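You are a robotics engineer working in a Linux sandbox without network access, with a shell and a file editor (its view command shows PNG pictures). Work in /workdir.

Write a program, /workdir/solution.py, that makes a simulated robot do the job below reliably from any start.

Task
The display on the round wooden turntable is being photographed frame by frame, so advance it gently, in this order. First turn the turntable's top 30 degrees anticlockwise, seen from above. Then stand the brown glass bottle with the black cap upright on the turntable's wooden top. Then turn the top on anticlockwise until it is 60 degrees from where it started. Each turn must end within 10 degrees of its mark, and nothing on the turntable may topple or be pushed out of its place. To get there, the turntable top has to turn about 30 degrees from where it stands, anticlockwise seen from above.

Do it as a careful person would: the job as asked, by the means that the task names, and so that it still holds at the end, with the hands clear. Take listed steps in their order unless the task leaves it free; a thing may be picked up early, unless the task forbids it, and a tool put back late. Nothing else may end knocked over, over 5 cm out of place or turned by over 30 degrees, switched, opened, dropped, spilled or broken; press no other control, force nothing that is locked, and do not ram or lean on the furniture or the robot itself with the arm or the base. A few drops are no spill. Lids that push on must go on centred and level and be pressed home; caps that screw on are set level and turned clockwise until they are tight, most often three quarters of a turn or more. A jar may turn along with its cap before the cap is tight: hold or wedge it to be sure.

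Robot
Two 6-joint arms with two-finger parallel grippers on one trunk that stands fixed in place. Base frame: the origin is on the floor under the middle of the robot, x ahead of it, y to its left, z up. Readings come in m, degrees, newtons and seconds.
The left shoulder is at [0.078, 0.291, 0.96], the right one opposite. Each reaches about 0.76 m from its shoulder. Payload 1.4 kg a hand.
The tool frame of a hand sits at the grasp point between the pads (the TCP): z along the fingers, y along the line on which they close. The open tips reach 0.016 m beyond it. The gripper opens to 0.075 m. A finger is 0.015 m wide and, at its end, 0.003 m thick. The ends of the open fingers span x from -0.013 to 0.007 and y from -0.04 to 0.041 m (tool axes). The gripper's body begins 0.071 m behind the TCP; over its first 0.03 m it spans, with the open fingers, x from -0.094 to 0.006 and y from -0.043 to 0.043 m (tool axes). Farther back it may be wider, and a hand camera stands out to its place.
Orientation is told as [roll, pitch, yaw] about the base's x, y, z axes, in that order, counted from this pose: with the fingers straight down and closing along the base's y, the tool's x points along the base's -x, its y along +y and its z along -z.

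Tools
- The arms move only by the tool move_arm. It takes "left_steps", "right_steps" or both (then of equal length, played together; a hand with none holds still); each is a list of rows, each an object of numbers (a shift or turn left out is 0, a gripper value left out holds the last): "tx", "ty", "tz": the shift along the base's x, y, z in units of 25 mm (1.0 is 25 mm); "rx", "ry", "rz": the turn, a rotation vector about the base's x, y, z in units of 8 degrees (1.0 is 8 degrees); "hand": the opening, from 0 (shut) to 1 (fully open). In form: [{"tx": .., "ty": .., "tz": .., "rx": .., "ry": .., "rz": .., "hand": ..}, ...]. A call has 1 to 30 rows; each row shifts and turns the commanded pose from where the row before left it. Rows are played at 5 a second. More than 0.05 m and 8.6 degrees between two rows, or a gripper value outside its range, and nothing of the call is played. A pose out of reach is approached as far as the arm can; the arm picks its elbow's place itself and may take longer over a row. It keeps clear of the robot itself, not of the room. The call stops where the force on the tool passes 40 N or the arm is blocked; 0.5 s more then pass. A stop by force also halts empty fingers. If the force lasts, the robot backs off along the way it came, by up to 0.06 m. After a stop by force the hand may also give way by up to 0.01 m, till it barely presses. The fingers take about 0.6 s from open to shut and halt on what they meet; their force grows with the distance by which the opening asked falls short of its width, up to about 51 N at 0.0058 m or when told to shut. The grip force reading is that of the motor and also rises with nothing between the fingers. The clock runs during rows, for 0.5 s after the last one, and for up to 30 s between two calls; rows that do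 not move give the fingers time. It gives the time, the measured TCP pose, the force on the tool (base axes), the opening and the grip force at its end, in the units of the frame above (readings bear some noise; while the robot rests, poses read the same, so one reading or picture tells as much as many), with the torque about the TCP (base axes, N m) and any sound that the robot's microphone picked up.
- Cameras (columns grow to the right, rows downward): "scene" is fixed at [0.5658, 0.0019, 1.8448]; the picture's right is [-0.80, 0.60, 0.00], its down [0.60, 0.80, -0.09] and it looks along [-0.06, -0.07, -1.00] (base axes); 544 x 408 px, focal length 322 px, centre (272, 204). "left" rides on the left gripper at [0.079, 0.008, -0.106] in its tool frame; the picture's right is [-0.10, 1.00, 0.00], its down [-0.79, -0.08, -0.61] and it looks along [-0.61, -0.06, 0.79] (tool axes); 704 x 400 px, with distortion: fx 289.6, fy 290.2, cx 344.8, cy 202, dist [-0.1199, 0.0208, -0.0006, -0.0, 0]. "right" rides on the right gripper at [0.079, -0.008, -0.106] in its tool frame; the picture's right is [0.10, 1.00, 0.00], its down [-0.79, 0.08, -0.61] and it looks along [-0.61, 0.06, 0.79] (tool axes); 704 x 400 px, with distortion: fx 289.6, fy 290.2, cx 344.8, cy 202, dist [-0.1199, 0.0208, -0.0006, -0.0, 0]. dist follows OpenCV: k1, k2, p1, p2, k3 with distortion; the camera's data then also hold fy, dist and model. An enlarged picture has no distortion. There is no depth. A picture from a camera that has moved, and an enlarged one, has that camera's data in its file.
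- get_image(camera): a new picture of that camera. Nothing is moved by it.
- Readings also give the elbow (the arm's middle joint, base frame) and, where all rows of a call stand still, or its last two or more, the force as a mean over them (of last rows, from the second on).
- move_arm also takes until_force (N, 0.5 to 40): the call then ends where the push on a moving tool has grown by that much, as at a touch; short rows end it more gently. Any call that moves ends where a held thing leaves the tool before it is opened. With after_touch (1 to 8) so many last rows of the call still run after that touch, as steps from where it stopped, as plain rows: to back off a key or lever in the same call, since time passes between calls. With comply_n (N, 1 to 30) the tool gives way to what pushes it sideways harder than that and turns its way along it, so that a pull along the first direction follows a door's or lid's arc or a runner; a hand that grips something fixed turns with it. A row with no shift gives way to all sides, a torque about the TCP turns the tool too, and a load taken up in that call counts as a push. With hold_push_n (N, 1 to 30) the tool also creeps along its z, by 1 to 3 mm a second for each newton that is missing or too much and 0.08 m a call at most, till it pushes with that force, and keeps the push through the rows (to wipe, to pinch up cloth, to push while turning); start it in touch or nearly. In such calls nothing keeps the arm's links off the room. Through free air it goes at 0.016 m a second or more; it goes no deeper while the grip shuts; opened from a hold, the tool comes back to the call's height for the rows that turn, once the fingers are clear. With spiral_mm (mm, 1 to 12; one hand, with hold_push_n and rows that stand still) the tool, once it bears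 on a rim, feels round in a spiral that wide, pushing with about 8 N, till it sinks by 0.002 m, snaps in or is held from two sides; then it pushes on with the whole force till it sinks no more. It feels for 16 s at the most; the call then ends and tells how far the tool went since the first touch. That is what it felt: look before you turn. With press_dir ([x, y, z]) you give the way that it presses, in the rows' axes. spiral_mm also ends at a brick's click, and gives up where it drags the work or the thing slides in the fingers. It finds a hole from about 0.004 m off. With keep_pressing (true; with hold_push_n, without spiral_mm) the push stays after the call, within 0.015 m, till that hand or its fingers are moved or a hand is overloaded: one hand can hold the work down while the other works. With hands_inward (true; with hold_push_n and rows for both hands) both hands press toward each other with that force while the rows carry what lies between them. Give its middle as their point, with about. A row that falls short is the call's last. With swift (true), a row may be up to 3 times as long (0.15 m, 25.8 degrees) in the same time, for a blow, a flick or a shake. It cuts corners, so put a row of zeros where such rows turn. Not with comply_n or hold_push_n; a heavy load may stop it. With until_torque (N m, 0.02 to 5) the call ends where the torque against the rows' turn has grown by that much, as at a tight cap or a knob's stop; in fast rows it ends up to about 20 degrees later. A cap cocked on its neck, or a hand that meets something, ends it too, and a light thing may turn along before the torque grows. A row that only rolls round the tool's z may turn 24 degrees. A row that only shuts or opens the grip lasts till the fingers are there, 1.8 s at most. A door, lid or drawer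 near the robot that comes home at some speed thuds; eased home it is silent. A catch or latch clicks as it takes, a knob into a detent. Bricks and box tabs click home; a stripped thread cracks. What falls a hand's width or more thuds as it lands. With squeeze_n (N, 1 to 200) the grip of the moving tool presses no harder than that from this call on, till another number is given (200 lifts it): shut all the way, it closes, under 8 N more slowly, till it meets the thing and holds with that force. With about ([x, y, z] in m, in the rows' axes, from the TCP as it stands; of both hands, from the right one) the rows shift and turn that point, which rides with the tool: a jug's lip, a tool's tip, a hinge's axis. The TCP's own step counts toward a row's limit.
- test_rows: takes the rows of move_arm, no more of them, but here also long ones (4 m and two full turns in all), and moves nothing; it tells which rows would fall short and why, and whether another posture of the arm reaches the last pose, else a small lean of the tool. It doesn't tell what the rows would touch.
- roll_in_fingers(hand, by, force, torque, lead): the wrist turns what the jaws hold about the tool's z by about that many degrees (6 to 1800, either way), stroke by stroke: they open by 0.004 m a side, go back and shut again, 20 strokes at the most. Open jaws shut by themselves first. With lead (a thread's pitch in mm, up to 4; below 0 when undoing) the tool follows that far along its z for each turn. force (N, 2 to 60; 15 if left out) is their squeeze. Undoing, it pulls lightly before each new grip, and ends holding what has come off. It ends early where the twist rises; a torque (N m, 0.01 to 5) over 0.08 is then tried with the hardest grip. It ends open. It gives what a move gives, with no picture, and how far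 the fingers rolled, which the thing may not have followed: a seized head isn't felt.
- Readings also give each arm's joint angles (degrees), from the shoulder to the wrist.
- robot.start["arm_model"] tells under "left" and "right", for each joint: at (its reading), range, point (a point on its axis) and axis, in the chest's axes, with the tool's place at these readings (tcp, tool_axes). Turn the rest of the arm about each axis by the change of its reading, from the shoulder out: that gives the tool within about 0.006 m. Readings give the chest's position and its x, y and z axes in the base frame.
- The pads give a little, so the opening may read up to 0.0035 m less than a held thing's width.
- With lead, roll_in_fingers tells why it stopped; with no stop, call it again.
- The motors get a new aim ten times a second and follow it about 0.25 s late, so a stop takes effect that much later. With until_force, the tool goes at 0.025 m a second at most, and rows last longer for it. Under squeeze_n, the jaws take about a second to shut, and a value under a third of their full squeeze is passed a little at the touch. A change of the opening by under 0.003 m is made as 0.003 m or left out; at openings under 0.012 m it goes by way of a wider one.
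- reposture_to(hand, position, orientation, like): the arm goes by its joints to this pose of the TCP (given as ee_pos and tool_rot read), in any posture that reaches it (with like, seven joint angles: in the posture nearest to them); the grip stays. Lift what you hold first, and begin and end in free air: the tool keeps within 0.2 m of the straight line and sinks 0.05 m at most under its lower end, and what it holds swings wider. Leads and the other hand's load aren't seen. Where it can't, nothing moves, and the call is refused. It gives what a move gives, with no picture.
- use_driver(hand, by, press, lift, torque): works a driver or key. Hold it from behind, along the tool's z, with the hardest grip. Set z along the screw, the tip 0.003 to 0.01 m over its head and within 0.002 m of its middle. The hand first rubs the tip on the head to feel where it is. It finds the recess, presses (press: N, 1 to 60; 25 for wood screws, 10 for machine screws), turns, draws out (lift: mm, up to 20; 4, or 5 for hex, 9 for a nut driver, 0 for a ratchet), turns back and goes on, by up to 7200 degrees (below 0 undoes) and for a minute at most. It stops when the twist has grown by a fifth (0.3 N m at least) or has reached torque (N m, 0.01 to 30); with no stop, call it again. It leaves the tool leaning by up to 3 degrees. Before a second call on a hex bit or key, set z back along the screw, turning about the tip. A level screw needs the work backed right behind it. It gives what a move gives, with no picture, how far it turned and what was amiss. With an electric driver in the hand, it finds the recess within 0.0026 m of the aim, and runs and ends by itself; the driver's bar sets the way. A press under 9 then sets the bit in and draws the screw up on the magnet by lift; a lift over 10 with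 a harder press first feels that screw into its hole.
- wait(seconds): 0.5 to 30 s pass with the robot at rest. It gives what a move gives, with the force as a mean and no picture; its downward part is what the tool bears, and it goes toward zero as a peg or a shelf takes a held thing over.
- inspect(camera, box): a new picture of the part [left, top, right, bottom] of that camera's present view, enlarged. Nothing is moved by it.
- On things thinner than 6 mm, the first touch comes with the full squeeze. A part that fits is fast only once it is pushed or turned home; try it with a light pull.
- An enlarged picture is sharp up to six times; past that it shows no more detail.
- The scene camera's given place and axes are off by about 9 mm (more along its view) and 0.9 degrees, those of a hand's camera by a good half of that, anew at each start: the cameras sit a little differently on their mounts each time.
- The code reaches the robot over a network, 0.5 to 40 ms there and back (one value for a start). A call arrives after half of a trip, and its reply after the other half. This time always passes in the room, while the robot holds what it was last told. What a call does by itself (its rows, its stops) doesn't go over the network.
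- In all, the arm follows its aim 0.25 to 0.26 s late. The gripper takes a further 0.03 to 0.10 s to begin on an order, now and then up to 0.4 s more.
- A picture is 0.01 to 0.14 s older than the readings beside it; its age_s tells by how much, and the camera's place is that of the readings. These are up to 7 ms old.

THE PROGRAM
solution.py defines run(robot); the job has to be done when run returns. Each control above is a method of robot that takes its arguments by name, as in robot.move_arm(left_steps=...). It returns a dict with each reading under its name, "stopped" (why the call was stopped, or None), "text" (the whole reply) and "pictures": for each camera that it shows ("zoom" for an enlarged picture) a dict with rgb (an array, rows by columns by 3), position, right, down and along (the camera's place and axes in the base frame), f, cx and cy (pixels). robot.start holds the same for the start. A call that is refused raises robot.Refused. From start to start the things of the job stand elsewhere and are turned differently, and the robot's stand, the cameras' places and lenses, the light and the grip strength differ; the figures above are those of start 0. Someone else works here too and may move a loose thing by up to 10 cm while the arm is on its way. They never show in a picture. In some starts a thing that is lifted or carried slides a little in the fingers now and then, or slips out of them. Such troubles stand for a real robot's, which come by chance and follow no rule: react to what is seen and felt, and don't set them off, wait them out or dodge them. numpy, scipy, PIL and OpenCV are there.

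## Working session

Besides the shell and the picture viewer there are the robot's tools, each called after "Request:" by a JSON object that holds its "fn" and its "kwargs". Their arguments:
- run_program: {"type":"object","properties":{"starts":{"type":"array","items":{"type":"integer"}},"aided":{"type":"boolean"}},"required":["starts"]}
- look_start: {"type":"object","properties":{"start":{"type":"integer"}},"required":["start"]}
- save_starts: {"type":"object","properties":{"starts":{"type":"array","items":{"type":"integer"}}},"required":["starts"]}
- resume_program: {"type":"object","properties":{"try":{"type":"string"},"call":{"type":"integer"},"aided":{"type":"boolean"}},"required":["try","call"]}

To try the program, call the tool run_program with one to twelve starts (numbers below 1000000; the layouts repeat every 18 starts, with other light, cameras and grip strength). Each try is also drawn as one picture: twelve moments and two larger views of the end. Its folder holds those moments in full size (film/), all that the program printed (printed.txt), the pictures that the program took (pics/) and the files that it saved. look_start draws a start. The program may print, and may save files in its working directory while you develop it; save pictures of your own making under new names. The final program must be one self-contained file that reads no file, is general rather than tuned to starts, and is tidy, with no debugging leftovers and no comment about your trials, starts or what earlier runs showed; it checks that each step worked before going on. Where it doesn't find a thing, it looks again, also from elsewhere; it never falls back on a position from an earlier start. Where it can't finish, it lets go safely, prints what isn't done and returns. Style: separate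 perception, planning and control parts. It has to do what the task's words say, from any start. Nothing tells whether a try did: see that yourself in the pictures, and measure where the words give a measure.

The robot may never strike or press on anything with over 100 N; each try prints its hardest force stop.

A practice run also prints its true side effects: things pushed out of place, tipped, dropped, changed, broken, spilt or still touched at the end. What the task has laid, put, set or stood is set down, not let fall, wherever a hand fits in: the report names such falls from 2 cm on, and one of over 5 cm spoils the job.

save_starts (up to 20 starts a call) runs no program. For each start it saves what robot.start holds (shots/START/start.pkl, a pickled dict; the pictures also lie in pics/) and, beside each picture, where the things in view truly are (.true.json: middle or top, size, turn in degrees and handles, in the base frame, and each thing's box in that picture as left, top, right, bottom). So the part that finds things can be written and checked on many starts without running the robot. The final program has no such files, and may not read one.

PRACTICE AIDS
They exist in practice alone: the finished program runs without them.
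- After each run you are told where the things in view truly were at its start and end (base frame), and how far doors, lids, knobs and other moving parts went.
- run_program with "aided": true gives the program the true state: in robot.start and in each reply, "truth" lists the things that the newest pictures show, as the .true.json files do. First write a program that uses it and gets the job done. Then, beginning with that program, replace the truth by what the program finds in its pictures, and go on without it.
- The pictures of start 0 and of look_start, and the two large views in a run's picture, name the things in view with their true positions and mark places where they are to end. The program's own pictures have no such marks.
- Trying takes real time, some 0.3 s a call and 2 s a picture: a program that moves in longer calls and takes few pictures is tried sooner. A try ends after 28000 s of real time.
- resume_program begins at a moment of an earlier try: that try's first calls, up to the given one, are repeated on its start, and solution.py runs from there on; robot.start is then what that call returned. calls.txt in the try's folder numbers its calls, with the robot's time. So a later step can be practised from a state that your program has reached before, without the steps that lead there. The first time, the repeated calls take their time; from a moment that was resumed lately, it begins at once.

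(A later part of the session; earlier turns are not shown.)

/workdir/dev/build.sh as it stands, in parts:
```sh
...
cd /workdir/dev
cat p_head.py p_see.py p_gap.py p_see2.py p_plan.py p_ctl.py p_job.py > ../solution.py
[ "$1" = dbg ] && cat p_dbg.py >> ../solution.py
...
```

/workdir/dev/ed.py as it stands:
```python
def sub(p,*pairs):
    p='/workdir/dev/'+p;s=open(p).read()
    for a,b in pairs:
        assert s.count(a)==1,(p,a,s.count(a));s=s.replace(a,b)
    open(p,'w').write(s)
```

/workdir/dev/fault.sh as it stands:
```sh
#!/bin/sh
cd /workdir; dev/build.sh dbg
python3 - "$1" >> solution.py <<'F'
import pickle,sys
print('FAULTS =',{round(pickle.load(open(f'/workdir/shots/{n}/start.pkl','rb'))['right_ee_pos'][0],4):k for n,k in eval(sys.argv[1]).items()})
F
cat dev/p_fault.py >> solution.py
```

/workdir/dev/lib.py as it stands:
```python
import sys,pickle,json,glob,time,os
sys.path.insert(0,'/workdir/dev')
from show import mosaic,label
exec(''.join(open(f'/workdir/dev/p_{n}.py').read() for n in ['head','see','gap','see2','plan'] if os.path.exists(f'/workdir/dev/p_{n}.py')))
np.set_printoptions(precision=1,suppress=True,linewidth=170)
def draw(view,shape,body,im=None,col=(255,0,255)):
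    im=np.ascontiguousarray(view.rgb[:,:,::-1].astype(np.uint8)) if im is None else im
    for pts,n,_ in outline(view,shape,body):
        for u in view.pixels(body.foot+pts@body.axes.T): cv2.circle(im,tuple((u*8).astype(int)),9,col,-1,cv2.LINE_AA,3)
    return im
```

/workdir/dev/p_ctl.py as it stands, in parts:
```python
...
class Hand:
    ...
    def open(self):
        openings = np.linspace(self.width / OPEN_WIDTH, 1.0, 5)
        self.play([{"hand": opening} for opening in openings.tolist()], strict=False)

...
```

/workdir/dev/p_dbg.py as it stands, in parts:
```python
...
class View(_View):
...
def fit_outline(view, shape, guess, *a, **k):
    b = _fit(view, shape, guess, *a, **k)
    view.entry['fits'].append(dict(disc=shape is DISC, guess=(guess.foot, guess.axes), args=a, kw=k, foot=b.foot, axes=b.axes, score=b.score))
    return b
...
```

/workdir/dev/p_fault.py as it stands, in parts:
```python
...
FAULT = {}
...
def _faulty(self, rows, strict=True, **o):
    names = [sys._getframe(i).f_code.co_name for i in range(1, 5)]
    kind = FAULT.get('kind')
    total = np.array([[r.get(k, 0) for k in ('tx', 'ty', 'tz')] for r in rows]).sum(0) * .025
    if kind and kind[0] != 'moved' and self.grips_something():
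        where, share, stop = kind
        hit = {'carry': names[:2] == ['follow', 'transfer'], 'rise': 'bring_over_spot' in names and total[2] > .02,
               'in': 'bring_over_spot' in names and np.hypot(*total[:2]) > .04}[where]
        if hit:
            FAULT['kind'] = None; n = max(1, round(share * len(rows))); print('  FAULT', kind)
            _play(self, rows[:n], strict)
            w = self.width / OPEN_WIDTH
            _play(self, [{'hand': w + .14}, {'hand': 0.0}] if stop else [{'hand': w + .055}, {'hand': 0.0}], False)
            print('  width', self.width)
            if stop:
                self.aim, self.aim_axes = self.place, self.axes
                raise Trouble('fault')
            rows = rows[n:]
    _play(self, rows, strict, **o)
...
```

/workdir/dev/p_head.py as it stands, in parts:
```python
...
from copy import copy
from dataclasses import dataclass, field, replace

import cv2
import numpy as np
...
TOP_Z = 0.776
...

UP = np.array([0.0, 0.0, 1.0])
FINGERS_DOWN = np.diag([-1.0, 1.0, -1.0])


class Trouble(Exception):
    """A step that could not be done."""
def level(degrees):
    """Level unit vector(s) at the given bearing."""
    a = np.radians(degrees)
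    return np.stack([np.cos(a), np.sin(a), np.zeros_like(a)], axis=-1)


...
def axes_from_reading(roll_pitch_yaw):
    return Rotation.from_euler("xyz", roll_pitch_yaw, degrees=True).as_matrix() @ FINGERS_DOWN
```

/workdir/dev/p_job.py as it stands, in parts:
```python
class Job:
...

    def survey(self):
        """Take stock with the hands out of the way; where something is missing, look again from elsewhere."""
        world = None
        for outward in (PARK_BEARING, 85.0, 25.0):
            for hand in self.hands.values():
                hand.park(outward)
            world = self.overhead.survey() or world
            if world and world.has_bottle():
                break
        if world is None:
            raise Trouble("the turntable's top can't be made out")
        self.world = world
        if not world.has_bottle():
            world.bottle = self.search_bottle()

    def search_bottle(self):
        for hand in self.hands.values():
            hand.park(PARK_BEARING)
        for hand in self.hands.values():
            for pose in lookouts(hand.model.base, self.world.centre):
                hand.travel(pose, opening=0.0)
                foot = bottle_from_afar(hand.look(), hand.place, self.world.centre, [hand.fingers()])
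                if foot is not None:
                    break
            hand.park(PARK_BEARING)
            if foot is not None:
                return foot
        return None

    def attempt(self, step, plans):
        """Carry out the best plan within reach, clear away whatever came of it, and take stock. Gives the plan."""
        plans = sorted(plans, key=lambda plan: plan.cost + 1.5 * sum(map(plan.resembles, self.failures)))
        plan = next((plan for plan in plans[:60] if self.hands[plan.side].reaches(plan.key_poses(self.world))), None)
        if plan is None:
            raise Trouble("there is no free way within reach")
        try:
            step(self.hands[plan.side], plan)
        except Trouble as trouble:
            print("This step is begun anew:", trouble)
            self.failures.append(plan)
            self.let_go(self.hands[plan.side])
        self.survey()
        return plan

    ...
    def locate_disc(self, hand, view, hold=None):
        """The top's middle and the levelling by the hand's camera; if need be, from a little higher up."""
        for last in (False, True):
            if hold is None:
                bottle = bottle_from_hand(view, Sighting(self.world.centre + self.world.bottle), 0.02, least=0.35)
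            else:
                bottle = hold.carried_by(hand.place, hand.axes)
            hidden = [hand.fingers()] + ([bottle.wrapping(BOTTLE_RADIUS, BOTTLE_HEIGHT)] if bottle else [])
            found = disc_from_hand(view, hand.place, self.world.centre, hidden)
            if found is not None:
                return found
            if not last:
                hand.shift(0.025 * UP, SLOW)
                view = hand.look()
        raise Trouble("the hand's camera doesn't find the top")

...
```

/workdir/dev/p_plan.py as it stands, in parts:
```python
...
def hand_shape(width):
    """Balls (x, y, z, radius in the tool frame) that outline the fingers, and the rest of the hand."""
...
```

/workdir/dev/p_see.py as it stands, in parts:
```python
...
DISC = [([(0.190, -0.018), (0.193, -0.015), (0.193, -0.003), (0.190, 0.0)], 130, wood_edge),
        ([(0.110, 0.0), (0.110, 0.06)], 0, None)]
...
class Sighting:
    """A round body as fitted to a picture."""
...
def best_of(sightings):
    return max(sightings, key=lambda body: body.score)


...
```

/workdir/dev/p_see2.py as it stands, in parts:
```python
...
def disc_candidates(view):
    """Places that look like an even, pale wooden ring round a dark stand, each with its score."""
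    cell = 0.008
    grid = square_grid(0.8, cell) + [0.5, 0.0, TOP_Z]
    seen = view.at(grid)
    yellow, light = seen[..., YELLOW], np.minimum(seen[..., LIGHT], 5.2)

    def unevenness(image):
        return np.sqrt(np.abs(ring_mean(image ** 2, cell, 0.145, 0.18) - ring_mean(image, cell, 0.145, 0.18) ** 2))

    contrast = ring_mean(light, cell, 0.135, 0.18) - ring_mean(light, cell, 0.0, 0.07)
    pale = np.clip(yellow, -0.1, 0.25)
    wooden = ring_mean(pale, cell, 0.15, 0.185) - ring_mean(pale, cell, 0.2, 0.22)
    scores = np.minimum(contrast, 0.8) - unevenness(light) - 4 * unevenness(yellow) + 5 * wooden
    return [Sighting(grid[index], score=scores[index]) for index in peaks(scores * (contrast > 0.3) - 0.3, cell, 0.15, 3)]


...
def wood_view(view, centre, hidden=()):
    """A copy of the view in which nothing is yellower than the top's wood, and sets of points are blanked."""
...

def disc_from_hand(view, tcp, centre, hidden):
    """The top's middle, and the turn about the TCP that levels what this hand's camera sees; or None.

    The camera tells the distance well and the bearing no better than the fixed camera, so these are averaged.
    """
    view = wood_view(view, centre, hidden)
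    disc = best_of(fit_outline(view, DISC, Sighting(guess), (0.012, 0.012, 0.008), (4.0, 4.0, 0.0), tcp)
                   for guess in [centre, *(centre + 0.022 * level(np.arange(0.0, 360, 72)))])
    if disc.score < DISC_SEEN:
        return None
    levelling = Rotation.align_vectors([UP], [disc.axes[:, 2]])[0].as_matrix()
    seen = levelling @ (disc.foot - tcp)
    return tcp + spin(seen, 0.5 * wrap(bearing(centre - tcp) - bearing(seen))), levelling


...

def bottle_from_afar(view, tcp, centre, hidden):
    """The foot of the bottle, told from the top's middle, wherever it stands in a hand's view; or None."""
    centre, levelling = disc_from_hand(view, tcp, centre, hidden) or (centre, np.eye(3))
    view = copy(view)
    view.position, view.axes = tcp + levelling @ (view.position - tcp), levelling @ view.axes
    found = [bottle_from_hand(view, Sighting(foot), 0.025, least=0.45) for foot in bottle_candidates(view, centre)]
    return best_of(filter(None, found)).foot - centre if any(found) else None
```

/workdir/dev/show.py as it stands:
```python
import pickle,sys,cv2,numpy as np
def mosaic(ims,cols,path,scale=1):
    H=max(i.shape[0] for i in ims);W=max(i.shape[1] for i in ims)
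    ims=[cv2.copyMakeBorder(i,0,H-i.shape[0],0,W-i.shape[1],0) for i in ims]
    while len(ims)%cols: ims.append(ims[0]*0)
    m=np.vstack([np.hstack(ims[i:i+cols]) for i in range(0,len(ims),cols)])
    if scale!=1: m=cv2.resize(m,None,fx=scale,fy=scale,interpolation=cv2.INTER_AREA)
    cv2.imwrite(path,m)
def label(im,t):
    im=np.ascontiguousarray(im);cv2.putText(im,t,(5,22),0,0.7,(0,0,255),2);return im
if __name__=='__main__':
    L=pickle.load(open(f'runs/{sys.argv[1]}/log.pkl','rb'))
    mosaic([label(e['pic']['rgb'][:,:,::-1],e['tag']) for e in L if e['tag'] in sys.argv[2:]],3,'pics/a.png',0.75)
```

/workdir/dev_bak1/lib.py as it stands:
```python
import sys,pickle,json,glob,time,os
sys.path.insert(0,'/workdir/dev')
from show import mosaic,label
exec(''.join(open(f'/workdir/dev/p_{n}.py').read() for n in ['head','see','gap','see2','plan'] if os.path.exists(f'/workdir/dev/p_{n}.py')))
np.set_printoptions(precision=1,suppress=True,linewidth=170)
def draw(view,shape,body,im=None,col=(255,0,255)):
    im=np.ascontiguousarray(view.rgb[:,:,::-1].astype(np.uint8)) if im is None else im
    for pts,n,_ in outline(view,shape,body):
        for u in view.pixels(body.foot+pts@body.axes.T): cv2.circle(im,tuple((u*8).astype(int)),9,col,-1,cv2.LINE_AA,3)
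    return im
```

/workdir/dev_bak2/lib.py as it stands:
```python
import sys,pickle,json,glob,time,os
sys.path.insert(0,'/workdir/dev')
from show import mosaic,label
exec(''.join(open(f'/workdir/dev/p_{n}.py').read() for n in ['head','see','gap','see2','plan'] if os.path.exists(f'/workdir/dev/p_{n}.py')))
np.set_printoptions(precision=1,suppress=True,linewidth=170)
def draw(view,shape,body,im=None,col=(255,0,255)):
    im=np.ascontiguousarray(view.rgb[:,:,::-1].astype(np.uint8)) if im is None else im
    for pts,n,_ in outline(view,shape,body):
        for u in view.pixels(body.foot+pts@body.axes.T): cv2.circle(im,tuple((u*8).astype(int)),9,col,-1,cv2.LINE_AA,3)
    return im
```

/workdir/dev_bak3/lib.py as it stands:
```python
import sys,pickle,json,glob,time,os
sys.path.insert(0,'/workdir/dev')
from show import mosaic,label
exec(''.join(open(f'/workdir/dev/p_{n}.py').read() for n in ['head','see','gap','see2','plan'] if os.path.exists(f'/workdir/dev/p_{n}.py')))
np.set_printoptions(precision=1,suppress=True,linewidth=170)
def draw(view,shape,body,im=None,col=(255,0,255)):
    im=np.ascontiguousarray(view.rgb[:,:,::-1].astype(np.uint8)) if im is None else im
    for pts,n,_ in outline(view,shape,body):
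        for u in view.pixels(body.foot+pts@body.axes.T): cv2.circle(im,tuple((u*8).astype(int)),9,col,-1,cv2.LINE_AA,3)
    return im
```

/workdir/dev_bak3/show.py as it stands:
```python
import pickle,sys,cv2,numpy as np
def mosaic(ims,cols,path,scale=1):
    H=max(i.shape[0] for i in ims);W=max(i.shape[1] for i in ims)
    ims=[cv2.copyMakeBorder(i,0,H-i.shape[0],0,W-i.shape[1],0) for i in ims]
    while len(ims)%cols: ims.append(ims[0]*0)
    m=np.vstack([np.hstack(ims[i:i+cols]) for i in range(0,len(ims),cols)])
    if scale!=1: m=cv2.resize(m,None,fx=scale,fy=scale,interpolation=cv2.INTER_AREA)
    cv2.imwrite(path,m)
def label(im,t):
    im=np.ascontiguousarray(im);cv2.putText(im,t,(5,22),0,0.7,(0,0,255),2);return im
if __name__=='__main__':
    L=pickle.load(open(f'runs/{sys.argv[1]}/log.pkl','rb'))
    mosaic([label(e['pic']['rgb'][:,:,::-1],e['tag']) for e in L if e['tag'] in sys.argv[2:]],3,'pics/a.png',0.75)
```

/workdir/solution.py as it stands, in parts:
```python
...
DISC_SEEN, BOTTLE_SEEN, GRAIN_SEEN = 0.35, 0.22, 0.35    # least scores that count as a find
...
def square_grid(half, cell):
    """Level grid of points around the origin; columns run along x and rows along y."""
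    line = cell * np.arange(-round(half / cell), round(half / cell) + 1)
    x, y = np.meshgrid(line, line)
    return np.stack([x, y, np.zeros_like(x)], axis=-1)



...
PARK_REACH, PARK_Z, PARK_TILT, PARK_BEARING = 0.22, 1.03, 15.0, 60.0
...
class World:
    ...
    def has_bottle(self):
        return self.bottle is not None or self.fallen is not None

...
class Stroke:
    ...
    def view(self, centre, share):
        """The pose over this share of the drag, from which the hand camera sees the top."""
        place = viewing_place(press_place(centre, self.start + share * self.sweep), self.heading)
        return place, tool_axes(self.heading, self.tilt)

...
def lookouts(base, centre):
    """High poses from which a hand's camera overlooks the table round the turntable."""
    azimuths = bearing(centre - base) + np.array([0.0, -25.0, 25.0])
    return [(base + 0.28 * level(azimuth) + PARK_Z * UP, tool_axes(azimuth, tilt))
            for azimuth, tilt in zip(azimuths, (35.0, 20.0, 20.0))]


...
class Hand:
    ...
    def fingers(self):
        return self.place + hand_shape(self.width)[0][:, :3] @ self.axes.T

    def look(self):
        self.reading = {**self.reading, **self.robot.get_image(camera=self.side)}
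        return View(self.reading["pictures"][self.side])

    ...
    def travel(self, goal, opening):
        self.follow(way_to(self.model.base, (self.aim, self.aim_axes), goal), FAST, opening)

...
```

Request:
{"fn": "run_program", "kwargs": {"starts": [20,21,22,23,24], "aided": true}}

```text
start 20: the program ran to its end; ended at 136 s after 80 calls; force stops 0; side effects: none; picture: runs/034_start20/film.png
truly, at the start (base frame, m): turntable top middle [0.712, -0.069, 0.767], turned to 155.0 degrees (shut 0.0, open 360.0); lemon fragrance bottle middle [0.457, -0.021, 0.79], turned 130.0 degrees; wooden turntable top [0.712, -0.069, 0.776], turned -25.0 degrees; probe cover middle [0.459, 0.349, 0.942], turned 170.0 degrees; fragrance bottle cap middle [0.457, -0.021, 0.836], turned 130.0 degrees; glass measuring jug middle [0.468, 0.263, 0.811], turned -14.0 degrees; candle wick middle [0.473, 0.26, 0.805], turned 112.0 degrees; number two thermometer middle [0.478, 0.287, 0.852], turned 170.0 degrees; number two cork trivet middle [0.496, 0.271, 0.745], turned -80.0 degrees; number two scale power button middle [0.378, 0.419, 0.761], slid to -0.0 (shut 0.0, open 0.001); laminated work mat middle [0.492, 0.37, 0.74], turned -90.0 degrees; dropper cap middle [0.614, -0.06, 0.855], turned -67.0 degrees; number four scale tare button middle [0.389, -0.373, 0.761], slid to -0.0 (shut 0.0, open 0.001); dye bottle middle [0.614, -0.06, 0.82], turned -67.0 degrees; number two scale middle [0.447, 0.449, 0.75], turned -92.0 degrees; plastic beaker middle [0.561, 0.394, 0.772], turned -5.0 degrees
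truly, at the end (base frame, m): turntable top middle [0.712, -0.069, 0.767], turned to 217.5 degrees (shut 0.0, open 360.0); lemon fragrance bottle middle [0.569, -0.133, 0.826], turned 138.0 degrees; probe cover middle [0.459, 0.349, 0.942], turned 170.0 degrees; number two scale tare button middle [0.38, 0.484, 0.761], slid to -0.0 (shut 0.0, open 0.001); number two scale power button middle [0.378, 0.419, 0.761], slid to -0.0 (shut 0.0, open 0.001); number four scale power button middle [0.389, -0.438, 0.761], slid to -0.0 (shut 0.0, open 0.001); checked cloth middle [0.219, -0.565, 0.682], its own corners [[0.302, -0.698, 0.587], [0.294, -0.422, 0.589], [0.199, -0.444, 0.552], [0.214, -0.696, 0.557]], 24% lying open; rose candle middle [0.385, 0.655, 0.786], turned -155.0 degrees; number four scale tare button middle [0.389, -0.373, 0.761], slid to -0.0 (shut 0.0, open 0.001); number four thermometer middle [0.495, -0.614, 0.851], turned -38.0 degrees; number two scale middle [0.447, 0.449, 0.75], turned -92.0 degrees; glass measuring jug middle [0.46, -0.611, 0.811], turned 54.0 degrees; number four scale middle [0.457, -0.405, 0.75], turned -90.0 degrees; tealight middle [0.45, 0.63, 0.751], turned 180.0 degrees; laminated work mat middle [0.475, -0.493, 0.74], turned -91.0 degrees; probe cover middle [0.546, -0.653, 0.941], turned -38.0 degrees
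truly, parts that move: turntable top turns from 0 (shut) to 360 (open) degrees: 155 at the start, 155 to 217.5 on the way, 217.5 at the end; number two scale power button slides from 0 (shut) to 1 (open) mm: -0 at the start, -0 to -0 on the way, -0 at the end; number four scale tare button slides from 0 (shut) to 1 (open) mm: -0 at the start, -0 to -0 on the way, -0 at the end; number two scale tare button slides from 0 (shut) to 1 (open) mm: -0 at the start, -0 to -0 on the way, -0 at the end; number four scale power button slides from 0 (shut) to 1 (open) mm: -0 at the start, -0 to -0 on the way, -0 at the end; spray trigger turns from 0 (shut) to 22 (open) degrees: -0 at the start, -0 to -0 on the way, -0 at the end
  c5 surv 0.0 155.0 [-253,47,-36] [-255,48,23]0 e104 f2
   right 205.0 30.0 3.0 35.0 1.2
  c8 rece [-9,-5]
  c13 bear True [3,1,0]
  c21 surv 32.0 187.2 [-253,47,-36] [-255,48,23]0 e70 f10
  FAULT ('moved', -0.03, 0.0)
   right 45.0 36.2 9.9 177 10.0
  c38 rece [2,10]
  c56 bear True [1,3,-3]
  c63 surv 32.5 187.6 [-156,15,0] [-156,16,59]0 e80 f10
   right 220.0 27.5 10.2 35.0 3.2
  c66 rece [-5,-4]
  c72 bear True [1,0,-1]
  c80 surv 62.5 217.5 [-143,-64,0] [-143,-64,59]0 e55 f8
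Done: the top stands at 62.5 degrees with the bottle on it.

start 21: the program ran to its end; ended at 137 s after 77 calls; force stops 0; side effects: none; picture: runs/034_start21/film.png
truly, at the start (base frame, m): turntable top middle [0.712, -0.019, 0.767], turned to 155.0 degrees (shut 0.0, open 360.0); lemon fragrance bottle middle [0.481, 0.036, 0.79], turned 35.0 degrees; wooden turntable top [0.712, -0.019, 0.776], turned -25.0 degrees; fragrance bottle cap middle [0.481, 0.036, 0.836], turned 35.0 degrees; number four scale power button middle [0.389, -0.388, 0.761], slid to -0.0 (shut 0.0, open 0.001); candle wick middle [0.473, 0.31, 0.805], turned 112.0 degrees; glass measuring jug middle [0.468, 0.313, 0.811], turned -14.0 degrees; number two thermometer middle [0.478, 0.337, 0.852], turned 170.0 degrees; number four thermometer middle [0.495, -0.564, 0.851], turned -38.0 degrees; glass measuring jug middle [0.46, -0.561, 0.811], turned 54.0 degrees; number four scale tare button middle [0.389, -0.323, 0.761], slid to -0.0 (shut 0.0, open 0.001); probe cover middle [0.459, 0.399, 0.942], turned 170.0 degrees; number four scale middle [0.457, -0.355, 0.75], turned -90.0 degrees; laminated work mat middle [0.475, -0.443, 0.74], turned -91.0 degrees; checked cloth middle [0.219, -0.515, 0.682], its own corners [[0.302, -0.648, 0.587], [0.294, -0.372, 0.589], [0.199, -0.394, 0.552], [0.214, -0.646, 0.557]], 24% lying open; number two cork trivet middle [0.496, 0.321, 0.745], turned -80.0 degrees
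truly, at the end (base frame, m): turntable top middle [0.712, -0.019, 0.767], turned to 211.9 degrees (shut 0.0, open 360.0); lemon fragrance bottle middle [0.57, -0.078, 0.826], turned 32.0 degrees; probe cover middle [0.459, 0.399, 0.942], turned 170.0 degrees; number two scale power button middle [0.378, 0.469, 0.761], slid to -0.0 (shut 0.0, open 0.001); number two scale tare button middle [0.38, 0.534, 0.761], slid to -0.0 (shut 0.0, open 0.001); checked cloth middle [0.219, -0.515, 0.682], its own corners [[0.302, -0.648, 0.587], [0.294, -0.372, 0.589], [0.199, -0.394, 0.552], [0.214, -0.646, 0.557]], 24% lying open; number four scale power button middle [0.389, -0.388, 0.761], slid to -0.0 (shut 0.0, open 0.001); number four thermometer middle [0.495, -0.564, 0.851], turned -38.0 degrees; glass measuring jug middle [0.46, -0.561, 0.811], turned 54.0 degrees; candle wick middle [0.465, -0.552, 0.798], turned 123.0 degrees; number two scale middle [0.447, 0.499, 0.75], turned -92.0 degrees; rose candle middle [0.385, 0.705, 0.786], turned -155.0 degrees; number four scale tare button middle [0.389, -0.323, 0.761], slid to -0.0 (shut 0.0, open 0.001); probe cover middle [0.546, -0.603, 0.941], turned -38.0 degrees; glass measuring jug middle [0.468, 0.313, 0.811], turned -14.0 degrees; candle wick middle [0.473, 0.31, 0.805], turned 112.0 degrees
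truly, parts that move: turntable top turns from 0 (shut) to 360 (open) degrees: 155 at the start, 155 to 211.9 on the way, 211.9 at the end; number four scale power button slides from 0 (shut) to 1 (open) mm: -0 at the start, -0 to -0 on the way, -0 at the end; number four scale tare button slides from 0 (shut) to 1 (open) mm: -0 at the start, -0 to -0 on the way, -0 at the end; number two scale power button slides from 0 (shut) to 1 (open) mm: -0 at the start, -0 to -0 on the way, -0 at the end; number two scale tare button slides from 0 (shut) to 1 (open) mm: -0 at the start, -0 to -0 on the way, -0 at the end; spray trigger turns from 0 (shut) to 22 (open) degrees: -0 at the start, -0 to -0 on the way, -0 at the end
  c5 surv 0.0 155.0 [-229,53,-36] [-231,55,23]0 e105 f2
   right 205.0 30.0 8.2 35.0 1.1
  c8 rece [0,0]
  c12 bear True [1,1,2]
  c20 surv 32.5 187.4 [-229,53,-36] [-231,55,23]0 e68 f9
  FAULT ('moved', -0.02, 0.035)
   right 45.0 42.4 14.1 180 9.4
  c53 bear True [3,3,-4]
  c60 surv 32.0 186.9 [-152,5,0] [-153,6,59]0 e73 f9
   left 125.0 28.0 -11.6 35.0 1.8
  c63 rece [-8,5]
  c69 bear True [0,0,-5]
  c77 surv 57.0 211.9 [-140,-60,0] [-142,-59,59]0 e66 f10
Done: the top stands at 57.0 degrees with the bottle on it.

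start 22: the program ran to its end; ended at 141 s after 79 calls; force stops 0; side effects: none; picture: runs/034_start22/film.png
truly, at the start (base frame, m): turntable top middle [0.762, -0.069, 0.767], turned to 155.0 degrees (shut 0.0, open 360.0); lemon fragrance bottle middle [0.458, 0.057, 0.79], turned -28.0 degrees; wooden turntable top [0.762, -0.069, 0.776], turned -25.0 degrees; fragrance bottle cap middle [0.458, 0.057, 0.836], turned -28.0 degrees; number four scale power button middle [0.439, -0.438, 0.761], slid to -0.0 (shut 0.0, open 0.001); probe cover middle [0.509, 0.349, 0.942], turned 170.0 degrees; number four scale tare button middle [0.439, -0.373, 0.761], slid to -0.0 (shut 0.0, open 0.001); candle wick middle [0.523, 0.26, 0.805], turned 112.0 degrees; glass measuring jug middle [0.518, 0.263, 0.811], turned -14.0 degrees; number two thermometer middle [0.528, 0.287, 0.852], turned 170.0 degrees; checked cloth middle [0.269, -0.565, 0.682], its own corners [[0.352, -0.698, 0.587], [0.344, -0.422, 0.589], [0.249, -0.444, 0.552], [0.264, -0.696, 0.557]], 24% lying open; glass measuring jug middle [0.51, -0.611, 0.811], turned 54.0 degrees; number four scale middle [0.507, -0.405, 0.75], turned -90.0 degrees; laminated work mat middle [0.525, -0.493, 0.74], turned -91.0 degrees; number two cork trivet middle [0.546, 0.271, 0.745], turned -80.0 degrees; number four cork trivet middle [0.528, -0.585, 0.745], turned 20.0 degrees
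truly, at the end (base frame, m): turntable top middle [0.762, -0.069, 0.767], turned to 216.7 degrees (shut 0.0, open 360.0); lemon fragrance bottle middle [0.717, -0.217, 0.826], turned 9.0 degrees; wooden turntable top [0.762, -0.069, 0.776], turned 37.0 degrees; checked cloth middle [0.269, -0.565, 0.682], its own corners [[0.352, -0.698, 0.587], [0.344, -0.422, 0.589], [0.249, -0.444, 0.552], [0.264, -0.696, 0.557]], 24% lying open; number two scale tare button middle [0.43, 0.484, 0.761], slid to -0.0 (shut 0.0, open 0.001); probe cover middle [0.509, 0.349, 0.942], turned 170.0 degrees; number two scale power button middle [0.428, 0.419, 0.761], slid to -0.0 (shut 0.0, open 0.001); number four scale power button middle [0.439, -0.438, 0.761], slid to -0.0 (shut 0.0, open 0.001); rose candle middle [0.435, 0.655, 0.786], turned -155.0 degrees; number four scale tare button middle [0.439, -0.373, 0.761], slid to -0.0 (shut 0.0, open 0.001); number four thermometer middle [0.545, -0.614, 0.851], turned -38.0 degrees; number two scale middle [0.497, 0.449, 0.75], turned -92.0 degrees; glass measuring jug middle [0.51, -0.611, 0.811], turned 54.0 degrees; number four scale middle [0.507, -0.405, 0.75], turned -90.0 degrees
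truly, parts that move: turntable top turns from 0 (shut) to 360 (open) degrees: 155 at the start, 155 to 216.7 on the way, 216.7 at the end; number four scale power button slides from 0 (shut) to 1 (open) mm: -0 at the start, -0 to -0 on the way, -0 at the end; number four scale tare button slides from 0 (shut) to 1 (open) mm: -0 at the start, -0 to -0 on the way, -0 at the end; number two scale tare button slides from 0 (shut) to 1 (open) mm: -0 at the start, -0 to -0 on the way, -0 at the end; number two scale power button slides from 0 (shut) to 1 (open) mm: -0 at the start, -0 to -0 on the way, -0 at the end; spray trigger turns from 0 (shut) to 22 (open) degrees: -0 at the start, -0 to -0 on the way, -0 at the end
  c5 surv 0.0 155.0 [-300,127,-36] [-304,126,23]0 e104 f4
   right 200.0 30.0 4.4 35.0 1.6
  c8 rece [5,2]
  c13 bear True [3,2,0]
  c21 surv 31.0 186.0 [-300,127,-36] [-304,126,23]0 e58 f10
  FAULT ('moved', 0.0, -0.08)
   right 45.0 36.3 42.9 -135 11.8
  c55 bear True [1,-1,-6]
  c62 surv 31.0 186.0 [-112,-103,0] [-114,-104,59]0 e58 f10
   right 180.0 29.0 20.5 35.0 1.5
  c65 rece [3,1]
  c70 bear True [1,1,-1]
  c79 surv 61.5 216.7 [-44,-147,0] [-45,-148,59]0 e66 f10
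Done: the top stands at 61.5 degrees with the bottle on it.

start 23: the program ran to its end; ended at 256 s after 163 calls; force stops 0; side effects: none; picture: runs/034_start23/film.png
truly, at the start (base frame, m): turntable top middle [0.762, -0.019, 0.767], turned to 155.0 degrees (shut 0.0, open 360.0); lemon fragrance bottle middle [0.467, -0.072, 0.79], turned 74.0 degrees; wooden turntable top [0.762, -0.019, 0.776], turned -25.0 degrees; fragrance bottle cap middle [0.467, -0.072, 0.836], turned 74.0 degrees; number four scale tare button middle [0.439, -0.323, 0.761], slid to -0.0 (shut 0.0, open 0.001); candle wick middle [0.523, 0.31, 0.805], turned 112.0 degrees; glass measuring jug middle [0.518, 0.313, 0.811], turned -14.0 degrees; number two thermometer middle [0.528, 0.337, 0.852], turned 170.0 degrees; probe cover middle [0.509, 0.399, 0.942], turned 170.0 degrees; number four scale power button middle [0.439, -0.388, 0.761], slid to -0.0 (shut 0.0, open 0.001); number two cork trivet middle [0.546, 0.321, 0.745], turned -80.0 degrees; number four scale middle [0.507, -0.355, 0.75], turned -90.0 degrees; dropper cap middle [0.664, -0.01, 0.855], turned -67.0 degrees; dye bottle middle [0.664, -0.01, 0.82], turned -67.0 degrees; dropper cap middle [0.709, 0.084, 0.855], turned -130.0 degrees; number two scale power button middle [0.428, 0.469, 0.761], slid to -0.0 (shut 0.0, open 0.001)
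truly, at the end (base frame, m): turntable top middle [0.762, -0.019, 0.767], turned to 218.5 degrees (shut 0.0, open 360.0); lemon fragrance bottle middle [0.708, -0.162, 0.826], turned -179.0 degrees; wooden turntable top [0.762, -0.019, 0.776], turned 38.0 degrees; checked cloth middle [0.269, -0.515, 0.682], its own corners [[0.352, -0.648, 0.587], [0.344, -0.372, 0.589], [0.249, -0.394, 0.552], [0.264, -0.646, 0.557]], 24% lying open; probe cover middle [0.509, 0.399, 0.942], turned 170.0 degrees; number two scale power button middle [0.428, 0.469, 0.761], slid to -0.0 (shut 0.0, open 0.001); number two scale tare button middle [0.43, 0.534, 0.761], slid to -0.0 (shut 0.0, open 0.001); number four scale power button middle [0.439, -0.388, 0.761], slid to -0.0 (shut 0.0, open 0.001); number four scale tare button middle [0.439, -0.323, 0.761], slid to -0.0 (shut 0.0, open 0.001); number four thermometer middle [0.545, -0.564, 0.851], turned -38.0 degrees; glass measuring jug middle [0.51, -0.561, 0.811], turned 54.0 degrees; candle wick middle [0.515, -0.552, 0.798], turned 123.0 degrees; number two scale middle [0.497, 0.499, 0.75], turned -92.0 degrees
truly, parts that move: turntable top turns from 0 (shut) to 360 (open) degrees: 155 at the start, 154.5 to 218.5 on the way, 218.5 at the end; number four scale tare button slides from 0 (shut) to 1 (open) mm: -0 at the start, -0 to -0 on the way, -0 at the end; number four scale power button slides from 0 (shut) to 1 (open) mm: -0 at the start, -0 to -0 on the way, -0 at the end; number two scale power button slides from 0 (shut) to 1 (open) mm: -0 at the start, -0 to -0 on the way, -0 at the end; number two scale tare button slides from 0 (shut) to 1 (open) mm: -0 at the start, -0 to -0 on the way, -0 at the end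; spray trigger turns from 0 (shut) to 22 (open) degrees: -0 at the start, -0 to -0 on the way, -0 at the end
  c5 surv 0.0 155.0 [-293,-51,-36] [-295,-53,23]0 e105 f4
   right 190.0 30.0 40.3 35.0 4.3
  c8 rece [12,8]
  c13 bear True [3,1,1]
  c21 surv 32.5 187.6 [-293,-51,-36] [-295,-53,23]0 e44 f12
   right 45.0 28.7 31.7 -138 16.6
  c37 rece [5,-1]
  FAULT ('carry', 0.6, 0)
  width 0.0236
  c41 MOVED [0.519, -0.149, 0.791] [0.571, -0.186, 0.791] [0.1686, 0.491, 1.0303] [0.5429, -0.1403, 0.8214]
This step is begun anew: the bottle's body isn't between the fingers
  c45 bear True [0,1,-1]
  c52 surv 32.5 187.6 [-191,-165,-36] [-192,-168,23]0 e91 f10
   right 45.0 -2.7 33.5 -147 14.5
  c70 rece [0,-11]
  c73 stopped in row 8 (right hand): the held thing left the tool; the commanded pose is now the measured one
This step is begun anew: the right arm was stopped: stopped in row 8 (right hand): the held thing left the tool; the commanded pose is now the measured one
  c75 bear True [0,-1,-1]
  c83 surv 32.5 187.6 [-202,-153,-36] [-203,-156,23]0 e96 f6
   right 45.0 57.6 32.5 -147 15.2
  c97 rece [-5,21]
  c101 stopped in row 5 (right hand): the held thing left the tool; the commanded pose is now the measured one
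This step is begun anew: the right arm was stopped: stopped in row 5 (right hand): the held thing left the tool; the commanded pose is now the measured one
  c103 bear True [0,-2,-1]
  c111 surv 32.5 187.6 [-205,-145,-36] [-206,-147,23]0 e88 f8
   right 45.0 -29.1 33.8 -144 15.5
  c126 rece [1,-25]
  c140 bear True [4,-2,-4]
  c147 surv 32.5 187.4 [-118,-92,0] [-120,-95,59]0 e47 f16
   right 185.0 27.5 30.8 35.0 3.3
  c150 rece [5,2]
  c155 bear True [3,0,2]
  c163 surv 63.5 218.5 [-53,-140,0] [-54,-143,59]0 e49 f15
Done: the top stands at 63.5 degrees with the bottle on it.

start 24: the program ran to its end; ended at 179 s after 109 calls; force stops 0; side effects: none; picture: runs/034_start24/film.png
truly, at the start (base frame, m): turntable top middle [0.712, -0.019, 0.767], turned to 155.0 degrees (shut 0.0, open 360.0); lemon fragrance bottle middle [0.434, 0.136, 0.79], turned 14.0 degrees; wooden turntable top [0.712, -0.019, 0.776], turned -25.0 degrees; fragrance bottle cap middle [0.434, 0.136, 0.836], turned 14.0 degrees; number four scale power button middle [0.389, -0.388, 0.761], slid to -0.0 (shut 0.0, open 0.001); number four scale tare button middle [0.389, -0.323, 0.761], slid to -0.0 (shut 0.0, open 0.001); glass measuring jug middle [0.46, -0.561, 0.811], turned 54.0 degrees; probe cover middle [0.459, 0.399, 0.942], turned 170.0 degrees; number four scale middle [0.457, -0.355, 0.75], turned -90.0 degrees; laminated work mat middle [0.475, -0.443, 0.74], turned -91.0 degrees; candle wick middle [0.473, 0.31, 0.805], turned 112.0 degrees; glass measuring jug middle [0.468, 0.313, 0.811], turned -14.0 degrees; number two thermometer middle [0.478, 0.337, 0.852], turned 170.0 degrees; checked cloth middle [0.219, -0.515, 0.682], its own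 corners [[0.302, -0.648, 0.587], [0.294, -0.372, 0.589], [0.199, -0.394, 0.552], [0.214, -0.646, 0.557]], 24% lying open; number four cork trivet middle [0.478, -0.535, 0.745], turned 20.0 degrees; candle glass middle [0.587, -0.42, 0.786], turned -60.0 degrees
truly, at the end (base frame, m): turntable top middle [0.712, -0.019, 0.767], turned to 216.1 degrees (shut 0.0, open 360.0); lemon fragrance bottle middle [0.577, -0.097, 0.826], turned 36.0 degrees; probe cover middle [0.459, 0.399, 0.942], turned 170.0 degrees; number two scale power button middle [0.378, 0.469, 0.761], slid to -0.0 (shut 0.0, open 0.001); checked cloth middle [0.219, -0.515, 0.682], its own corners [[0.302, -0.648, 0.587], [0.294, -0.372, 0.589], [0.199, -0.394, 0.552], [0.214, -0.646, 0.557]], 24% lying open; number four scale power button middle [0.389, -0.388, 0.761], slid to -0.0 (shut 0.0, open 0.001); number four thermometer middle [0.495, -0.564, 0.851], turned -38.0 degrees; glass measuring jug middle [0.46, -0.561, 0.811], turned 54.0 degrees; candle wick middle [0.465, -0.552, 0.798], turned 123.0 degrees; number four scale tare button middle [0.389, -0.323, 0.761], slid to -0.0 (shut 0.0, open 0.001); number two scale middle [0.447, 0.499, 0.75], turned -92.0 degrees; probe cover middle [0.546, -0.603, 0.941], turned -38.0 degrees; number four cork trivet middle [0.478, -0.535, 0.745], turned 20.0 degrees; number four scale middle [0.457, -0.355, 0.75], turned -90.0 degrees; laminated work mat middle [0.475, -0.443, 0.74], turned -91.0 degrees; glass measuring jug middle [0.468, 0.313, 0.811], turned -14.0 degrees
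truly, parts that move: turntable top turns from 0 (shut) to 360 (open) degrees: 155 at the start, 155 to 216.1 on the way, 216.1 at the end; number four scale power button slides from 0 (shut) to 1 (open) mm: -0 at the start, -0 to -0 on the way, -0 at the end; number four scale tare button slides from 0 (shut) to 1 (open) mm: -0 at the start, -0 to -0 on the way, -0 at the end; number two scale power button slides from 0 (shut) to 1 (open) mm: -0 at the start, -0 to -0 on the way, -0 at the end; number two scale tare button slides from 0 (shut) to 1 (open) mm: -0 at the start, -0 to -0 on the way, -0 at the end; spray trigger turns from 0 (shut) to 22 (open) degrees: -0 at the start, -0 to -0 on the way, -0 at the end
  c6 surv 0.0 155.0 [-277,152,-36] [-278,155,23]0 e105 f4
   right 205.0 30.0 9.1 35.0 1.2
  c9 rece [-3,-2]
  c14 bear True [3,1,0]
  c22 surv 32.5 187.5 [-277,152,-36] [-278,155,23]0 e67 f10
   left 45.0 -23.1 -1.8 180 11.0
  c36 rece [2,-17]
  FAULT ('rise', 0.5, 0)
  width 0.0247
This step is begun anew: the bottle's body isn't between the fingers
  c47 MOVED [0.454, -0.021, 0.805] [0.443, -0.011, 0.791] [0.4701, -0.027, 0.8435] [0.1709, -0.4909, 1.0312]
  c49 bear True [-5,3,-22]
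  c56 surv 32.5 187.5 [-260,3,-36] [-263,5,23]0 e88 f8
   right 45.0 20.1 -2.3 -177 7.7
  c74 rece [7,8]
  c87 bear True [2,2,-6]
  c94 surv 32.0 187.1 [-154,-4,0] [-156,-2,59]0 e68 f13
   left 125.0 28.0 -11.3 35.0 2.2
  c97 rece [0,0]
  c101 bear True [4,-2,2]
  c109 surv 61.0 216.1 [-133,-79,0] [-135,-78,59]0 e60 f12
Done: the top stands at 61.0 degrees with the bottle on it.
```

```bash
cd /workdir; cat runs/034_start23/holds.txt; sed -n 70,78p runs/034_start23/calls.txt | tr '\n' ';'; sed -n 97,104p runs/034_start23/calls.txt | tr '\n' ';'; ls runs/034_start23/film; python3 - <<'E'
import pickle
L=pickle.load(open('runs/034_start23/log.pkl','rb'))
for i,e in enumerate(L):
    s=e['state']
    if e['where'][2] in('transfer','bring_over_spot'): print(i,s['call'],e['where'][2],s['right_gripper_width'],s['right_ee_pos'],s['right_tool_rot'],s['bottle']['centre'],s['bottle']['tilt'])
E
grep -l "left the tool" runs/*/printed.txt | tr '\n' ' '
```

```text
37 0.0423 [5,-2,-2] -44.9 -2.4 0.51 [-294,-54,23]1 [-273,-47,20]
70 0.0429 [2,-2,3] -44.6 -0.4 0.51 [-193,-171,23]0 [-175,-176,22]
97 0.0418 [4,-2,-1] -43.3 -2.1 0.48 [-203,-156,23]0 [-190,-140,22]
126 0.0428 [4,-2,0] -45.9 0.3 0.49 [-207,-148,23]1 [-189,-162,19]
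130 0.0428 [4,-3,-1] -45.5 0.5 0.51 [-208,-167,54]4 [-189,-159,52]
133 0.0428 [3,-2,-1] -48.0 0.5 0.55 [-212,-168,81]5 [-193,-160,80]
136 0.0428 [5,-3,-2] -43.7 -0.2 0.55 [-133,-98,86]5 [-115,-88,86]
138 0.0428 [3,-2,-2] -47.7 0.7 0.54 [-119,-94,99]3 [-101,-84,97]
70 109.2 s get_image;71 110.5 s move_arm;72 111.6 s move_arm;73 114.0 s move_arm;74 114.9 s move_arm;75 116.4 s move_arm;76 118.0 s move_arm;77 120.5 s move_arm;78 122.6 s move_arm;97 146.0 s get_image;98 147.5 s move_arm;99 148.8 s move_arm;100 149.8 s move_arm;101 151.2 s move_arm;102 152.1 s move_arm;103 153.6 s move_arm;104 155.1 s move_arm;00_0s.png
01_18s.png
02_46s.png
03_60s.png
04_77s.png
05_89s.png
06_115s.png
07_136s.png
08_164s.png
09_185s.png
10_230s.png
11_256s.png
12 37 transfer 0.0423 [0.4891, -0.0664, 0.7871] [-0.3, -45.1, 29.2] [0.468, -0.073, 0.79] 1
13 43 bring_over_spot 0.0236 [0.595, -0.1781, 0.8215] [0.3, -44.7, 31.7] [0.571, -0.186, 0.791] 3
21 70 transfer 0.0429 [0.587, -0.1948, 0.789] [-0.5, -44.2, -2.2] [0.569, -0.19, 0.79] 0
29 97 transfer 0.0418 [0.5715, -0.1592, 0.7892] [-0.2, -45.7, 57.6] [0.559, -0.175, 0.79] 0
37 126 transfer 0.0428 [0.5731, -0.1806, 0.7865] [-0.3, -44.5, -29.1] [0.555, -0.167, 0.79] 1
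38 130 bring_over_spot 0.0428 [0.5728, -0.178, 0.8193] [0.8, -43.7, 33.3] [0.554, -0.186, 0.821] 4
39 133 bring_over_spot 0.0428 [0.5689, -0.1786, 0.8467] [1.7, -42.1, 32.6] [0.55, -0.187, 0.848] 5
40 136 bring_over_spot 0.0428 [0.6474, -0.1073, 0.8525] [1.0, -42.5, 33.2] [0.629, -0.117, 0.853] 5
41 138 bring_over_spot 0.0428 [0.6606, -0.1033, 0.8643] [0.4, -43.9, 33.6] [0.643, -0.113, 0.866] 3
runs/012_start9/printed.txt runs/013_start9/printed.txt runs/022_start5/printed.txt runs/030_start3/printed.txt runs/032_start3/printed.txt runs/034_start23/printed.txt 
```

```bash
cd /workdir; cat runs/022_start5/printed.txt | cut -c1-170 | head -14; cat runs/022_start5/holds.txt; python3 - <<'E'
import cv2,numpy as np
a=cv2.imread('runs/034_start23/film/06_115s.png');print(a.shape)
import glob
fs=sorted(glob.glob('runs/034_start23/pics/*_right.png'));print([f[-13:-10] for f in fs])
E
```

```text
  c7 surv 0.0 155.0 [-293,-52,-36] [-295,-53,23]0 e105 f5
   left 145.0 30.0 -25.0 42.0 1.5
  c15 bear True [4,0,2]
  c25 surv 0.0 155.0 [-292,-52,-36] [-295,-53,23]0 e59 f13
   right 200.0 30.0 28.2 42.0 2.6
  c33 bear True [3,-2,-3]
  c43 surv 32.5 187.8 [-293,-52,-36] [-295,-53,23]0 e55 f12
   right 45.0 29.1 11.2 -177 6.8
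  c61 stopped in row 4 (right hand): the held thing left the tool; the commanded pose is now the measured one
This step is begun anew: the right arm was stopped: stopped in row 4 (right hand): the held thing left the tool; the commanded pose is now the measured one
  c63 bear True [-1,-1,-2]
  c70 surv 32.5 187.8 [-304,-61,-36] [-306,-62,23]0 e105 f8
   right 45.0 -1.2 11.2 -177 7.3
  c99 bear True [3,4,-1]
59 0.0432 [2,0,-3] -43.3 -1.3 0.49 [-295,-53,23]0 [-278,-48,18]
86 0.0418 [5,0,-4] -47.4 0.7 0.49 [-306,-61,23]0 [-284,-65,19]
90 0.0418 [5,0,-3] -48.2 0.5 0.49 [-260,-14,52]1 [-237,-13,49]
95 0.0413 [9,0,-6] -49.6 -0.2 0.50 [-171,-1,84]5 [-143,-2,83]
97 0.0413 [9,0,-7] -51.0 0.2 0.51 [-150,0,96]3 [-121,-1,94]
(400, 640, 3)
['000', '010', '032', '039', '042', '046', '053', '070', '075', '080', '086', '106', '108', '113', '117', '137', '140', '146', '149', '154', '157', '161', '163', '176']
```

View /workdir/runs/034_start23/film/06_115s.png

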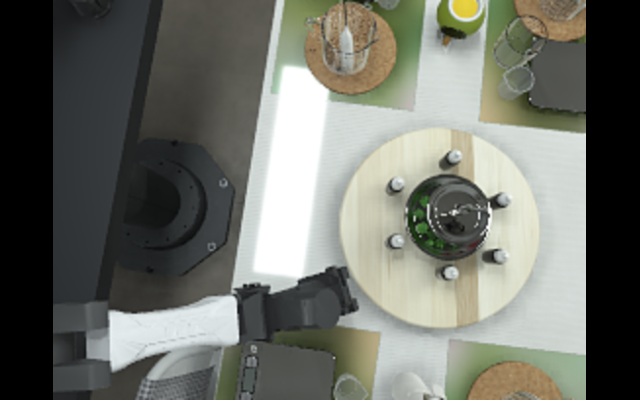

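```bash
cd /workdir; cat > dev/t31.py <<'E'
from lib import *
for run in ('028_start2','028_start3','030_start3'):
    L=pickle.load(open(f'runs/{run}/log.pkl','rb'))
    for e in L:
        if e['where'][2]!='search_bottle': continue
        v=View(e['pic']);s=e['state'];side=min(('left','right'),key=lambda k:np.linalg.norm(v.position-s[k+'_ee_pos']))
        tcp=np.array(s[side+'_ee_pos']);f=tcp+hand_shape(0)[0][:,:3]@axes_from_reading(s[side+'_tool_rot']).T
        o=[]
        for g in disc_candidates(v):
            w=wood_view(v,g.foot,[f]);d=best_of(fit_outline(w,DISC,Sighting(q),(0.012,0.012,0.008),(4.,4.,0.),tcp) for q in [g.foot,*(g.foot+0.022*level(np.arange(0.,360,72)))])
            r=disc_from_hand(v,tcp,g.foot,[f])
            o.append((round(float(g.score),2),(1000*(g.foot-s['top']['centre'])[:2]).round().tolist(),round(d.score,2),r and (1000*(r[0]-s['top']['centre'])[:2]).round().tolist()))
        print(run[-1],side[0],o)
E
python3 dev/t31.py 2>&1 | cut -c1-220
```

```text
2 l []
2 l []
2 l [(0.36, [-276.0, -259.0], 0.47, [-270.0, -294.0])]
2 r [(0.35, [20.0, 29.0], 0.97, [-8.0, 10.0]), (0.32, [468.0, 253.0], 0.28, None)]
2 r [(0.33, [20.0, 29.0], 0.91, [-2.0, 7.0])]
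2 r [(0.37, [-20.0, 21.0], 1.03, [-2.0, 17.0])]
3 l []
3 l [(0.39, [116.0, 323.0], 0.08, None), (0.37, [20.0, 11.0], 0.99, [-1.0, 15.0])]
3 l []
3 r [(0.36, [-44.0, -29.0], 1.03, [-10.0, -12.0])]
3 r [(0.41, [-60.0, -13.0], 0.98, [-26.0, 7.0])]
3 r [(0.38, [4.0, -5.0], 1.02, [5.0, -5.0])]
3 l []
3 l [(0.35, [12.0, 11.0], 1.0, [-2.0, 14.0]), (0.34, [116.0, 323.0], 0.11, None)]
```

```bash
cd /workdir/dev; python3 - <<'E'
from ed import sub
sub('p_head.py',("from dataclasses import dataclass, field, replace\n","from dataclasses import dataclass, field, replace\nfrom functools import partial\n"))
sub('p_see2.py',
("def disc_from_hand(view, tcp, centre, hidden):","def disc_from_hand(view, tcp, hidden, centre, least=DISC_SEEN):"),
("    if disc.score < DISC_SEEN:\n        return None\n    levelling","    if disc.score < least:\n        return None\n    levelling"),
("def bottle_from_afar(view, tcp, centre, hidden):",'''def disc_from_afar(view, tcp, hidden):
    """The top, wherever it stands in a hand's view; or None."""
    found = (disc_from_hand(view, tcp, hidden, guess.foot, least=0.7) for guess in disc_candidates(view))
    return next((Sighting(centre) for centre, _ in filter(None, found)), None)


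def bottle_from_afar(view, tcp, hidden, centre):'''),
("disc_from_hand(view, tcp, centre, hidden) or","disc_from_hand(view, tcp, hidden, centre) or"),
("square_grid(0.8, cell) + [0.5, 0.0, TOP_Z]","square_grid(0.8, cell) + AHEAD"))
sub('p_head.py',("UP = np.array([0.0, 0.0, 1.0])\n","UP = np.array([0.0, 0.0, 1.0])\nAHEAD = np.array([0.5, 0.0, TOP_Z])    # the middle of the room in front of the robot\n"))
s=open('p_job.py').read()
a=s.index('    def survey(self):'); b=s.index('    def attempt(')
s=s[:a]+'''    def survey(self):
        """Take stock from above; what is missing there is searched for with the hands' cameras."""
        world = self.look_from_above()
        if world is None:
            self.overhead.disc = self.search(AHEAD, disc_from_afar)
            world = self.look_from_above()
        if world is None:
            raise Trouble("the turntable's top can't be made out")
        self.world = world
        if not world.has_bottle():
            world.bottle = self.search(world.centre, partial(bottle_from_afar, centre=world.centre))

    def look_from_above(self):
        """The world by the fixed camera. Where something is missing, the hands make way in other directions."""
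        world = None
        for outward in (PARK_BEARING, 85.0, 25.0):
            self.park(outward)
            world = self.overhead.survey() or world
            if world and world.has_bottle():
                break
        return world

    def search(self, toward, find):
        """Have the hands' cameras overlook the table in turn, until find makes something of a view."""
        found = None
        for hand in self.hands.values():
            self.park(PARK_BEARING)
            for pose in lookouts(hand.model.base, toward):
                if found is None:
                    hand.travel(pose, opening=0.0)
                    found = find(hand.look(), hand.place, [hand.fingers()])
        self.park(PARK_BEARING)
        return found

    def park(self, outward):
        for hand in self.hands.values():
            hand.park(outward)

'''+s[b:]
open('p_job.py','w').write(s)
sub('p_job.py',("disc_from_hand(view, hand.place, self.world.centre, hidden)","disc_from_hand(view, hand.place, hidden, self.world.centre)"))
sub('p_fault.py',("kind[0] != 'moved'","kind[0] not in ('moved', 'blind')"))
open('p_fault.py','a').write('''
_dc, _bc = disc_candidates, bottle_candidates
def disc_candidates(view):
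    return [] if FAULT.get('kind') == ('blind', 'disc') and view.position[2] > 1.4 else _dc(view)
def bottle_candidates(view, centre):
    if FAULT.get('kind') == ('blind', 'bottle') and view.position[2] < 1.4: FAULT['kind'] = None
    return [] if FAULT.get('kind') == ('blind', 'bottle') else _bc(view, centre)
''')
E
cd ..; dev/fault.sh "{25:('blind','disc'),26:('blind','bottle')}"; python3 -m pyflakes solution.py | head
```

```text
1346 ../solution.py
python3.13: No module named pyflakes
```

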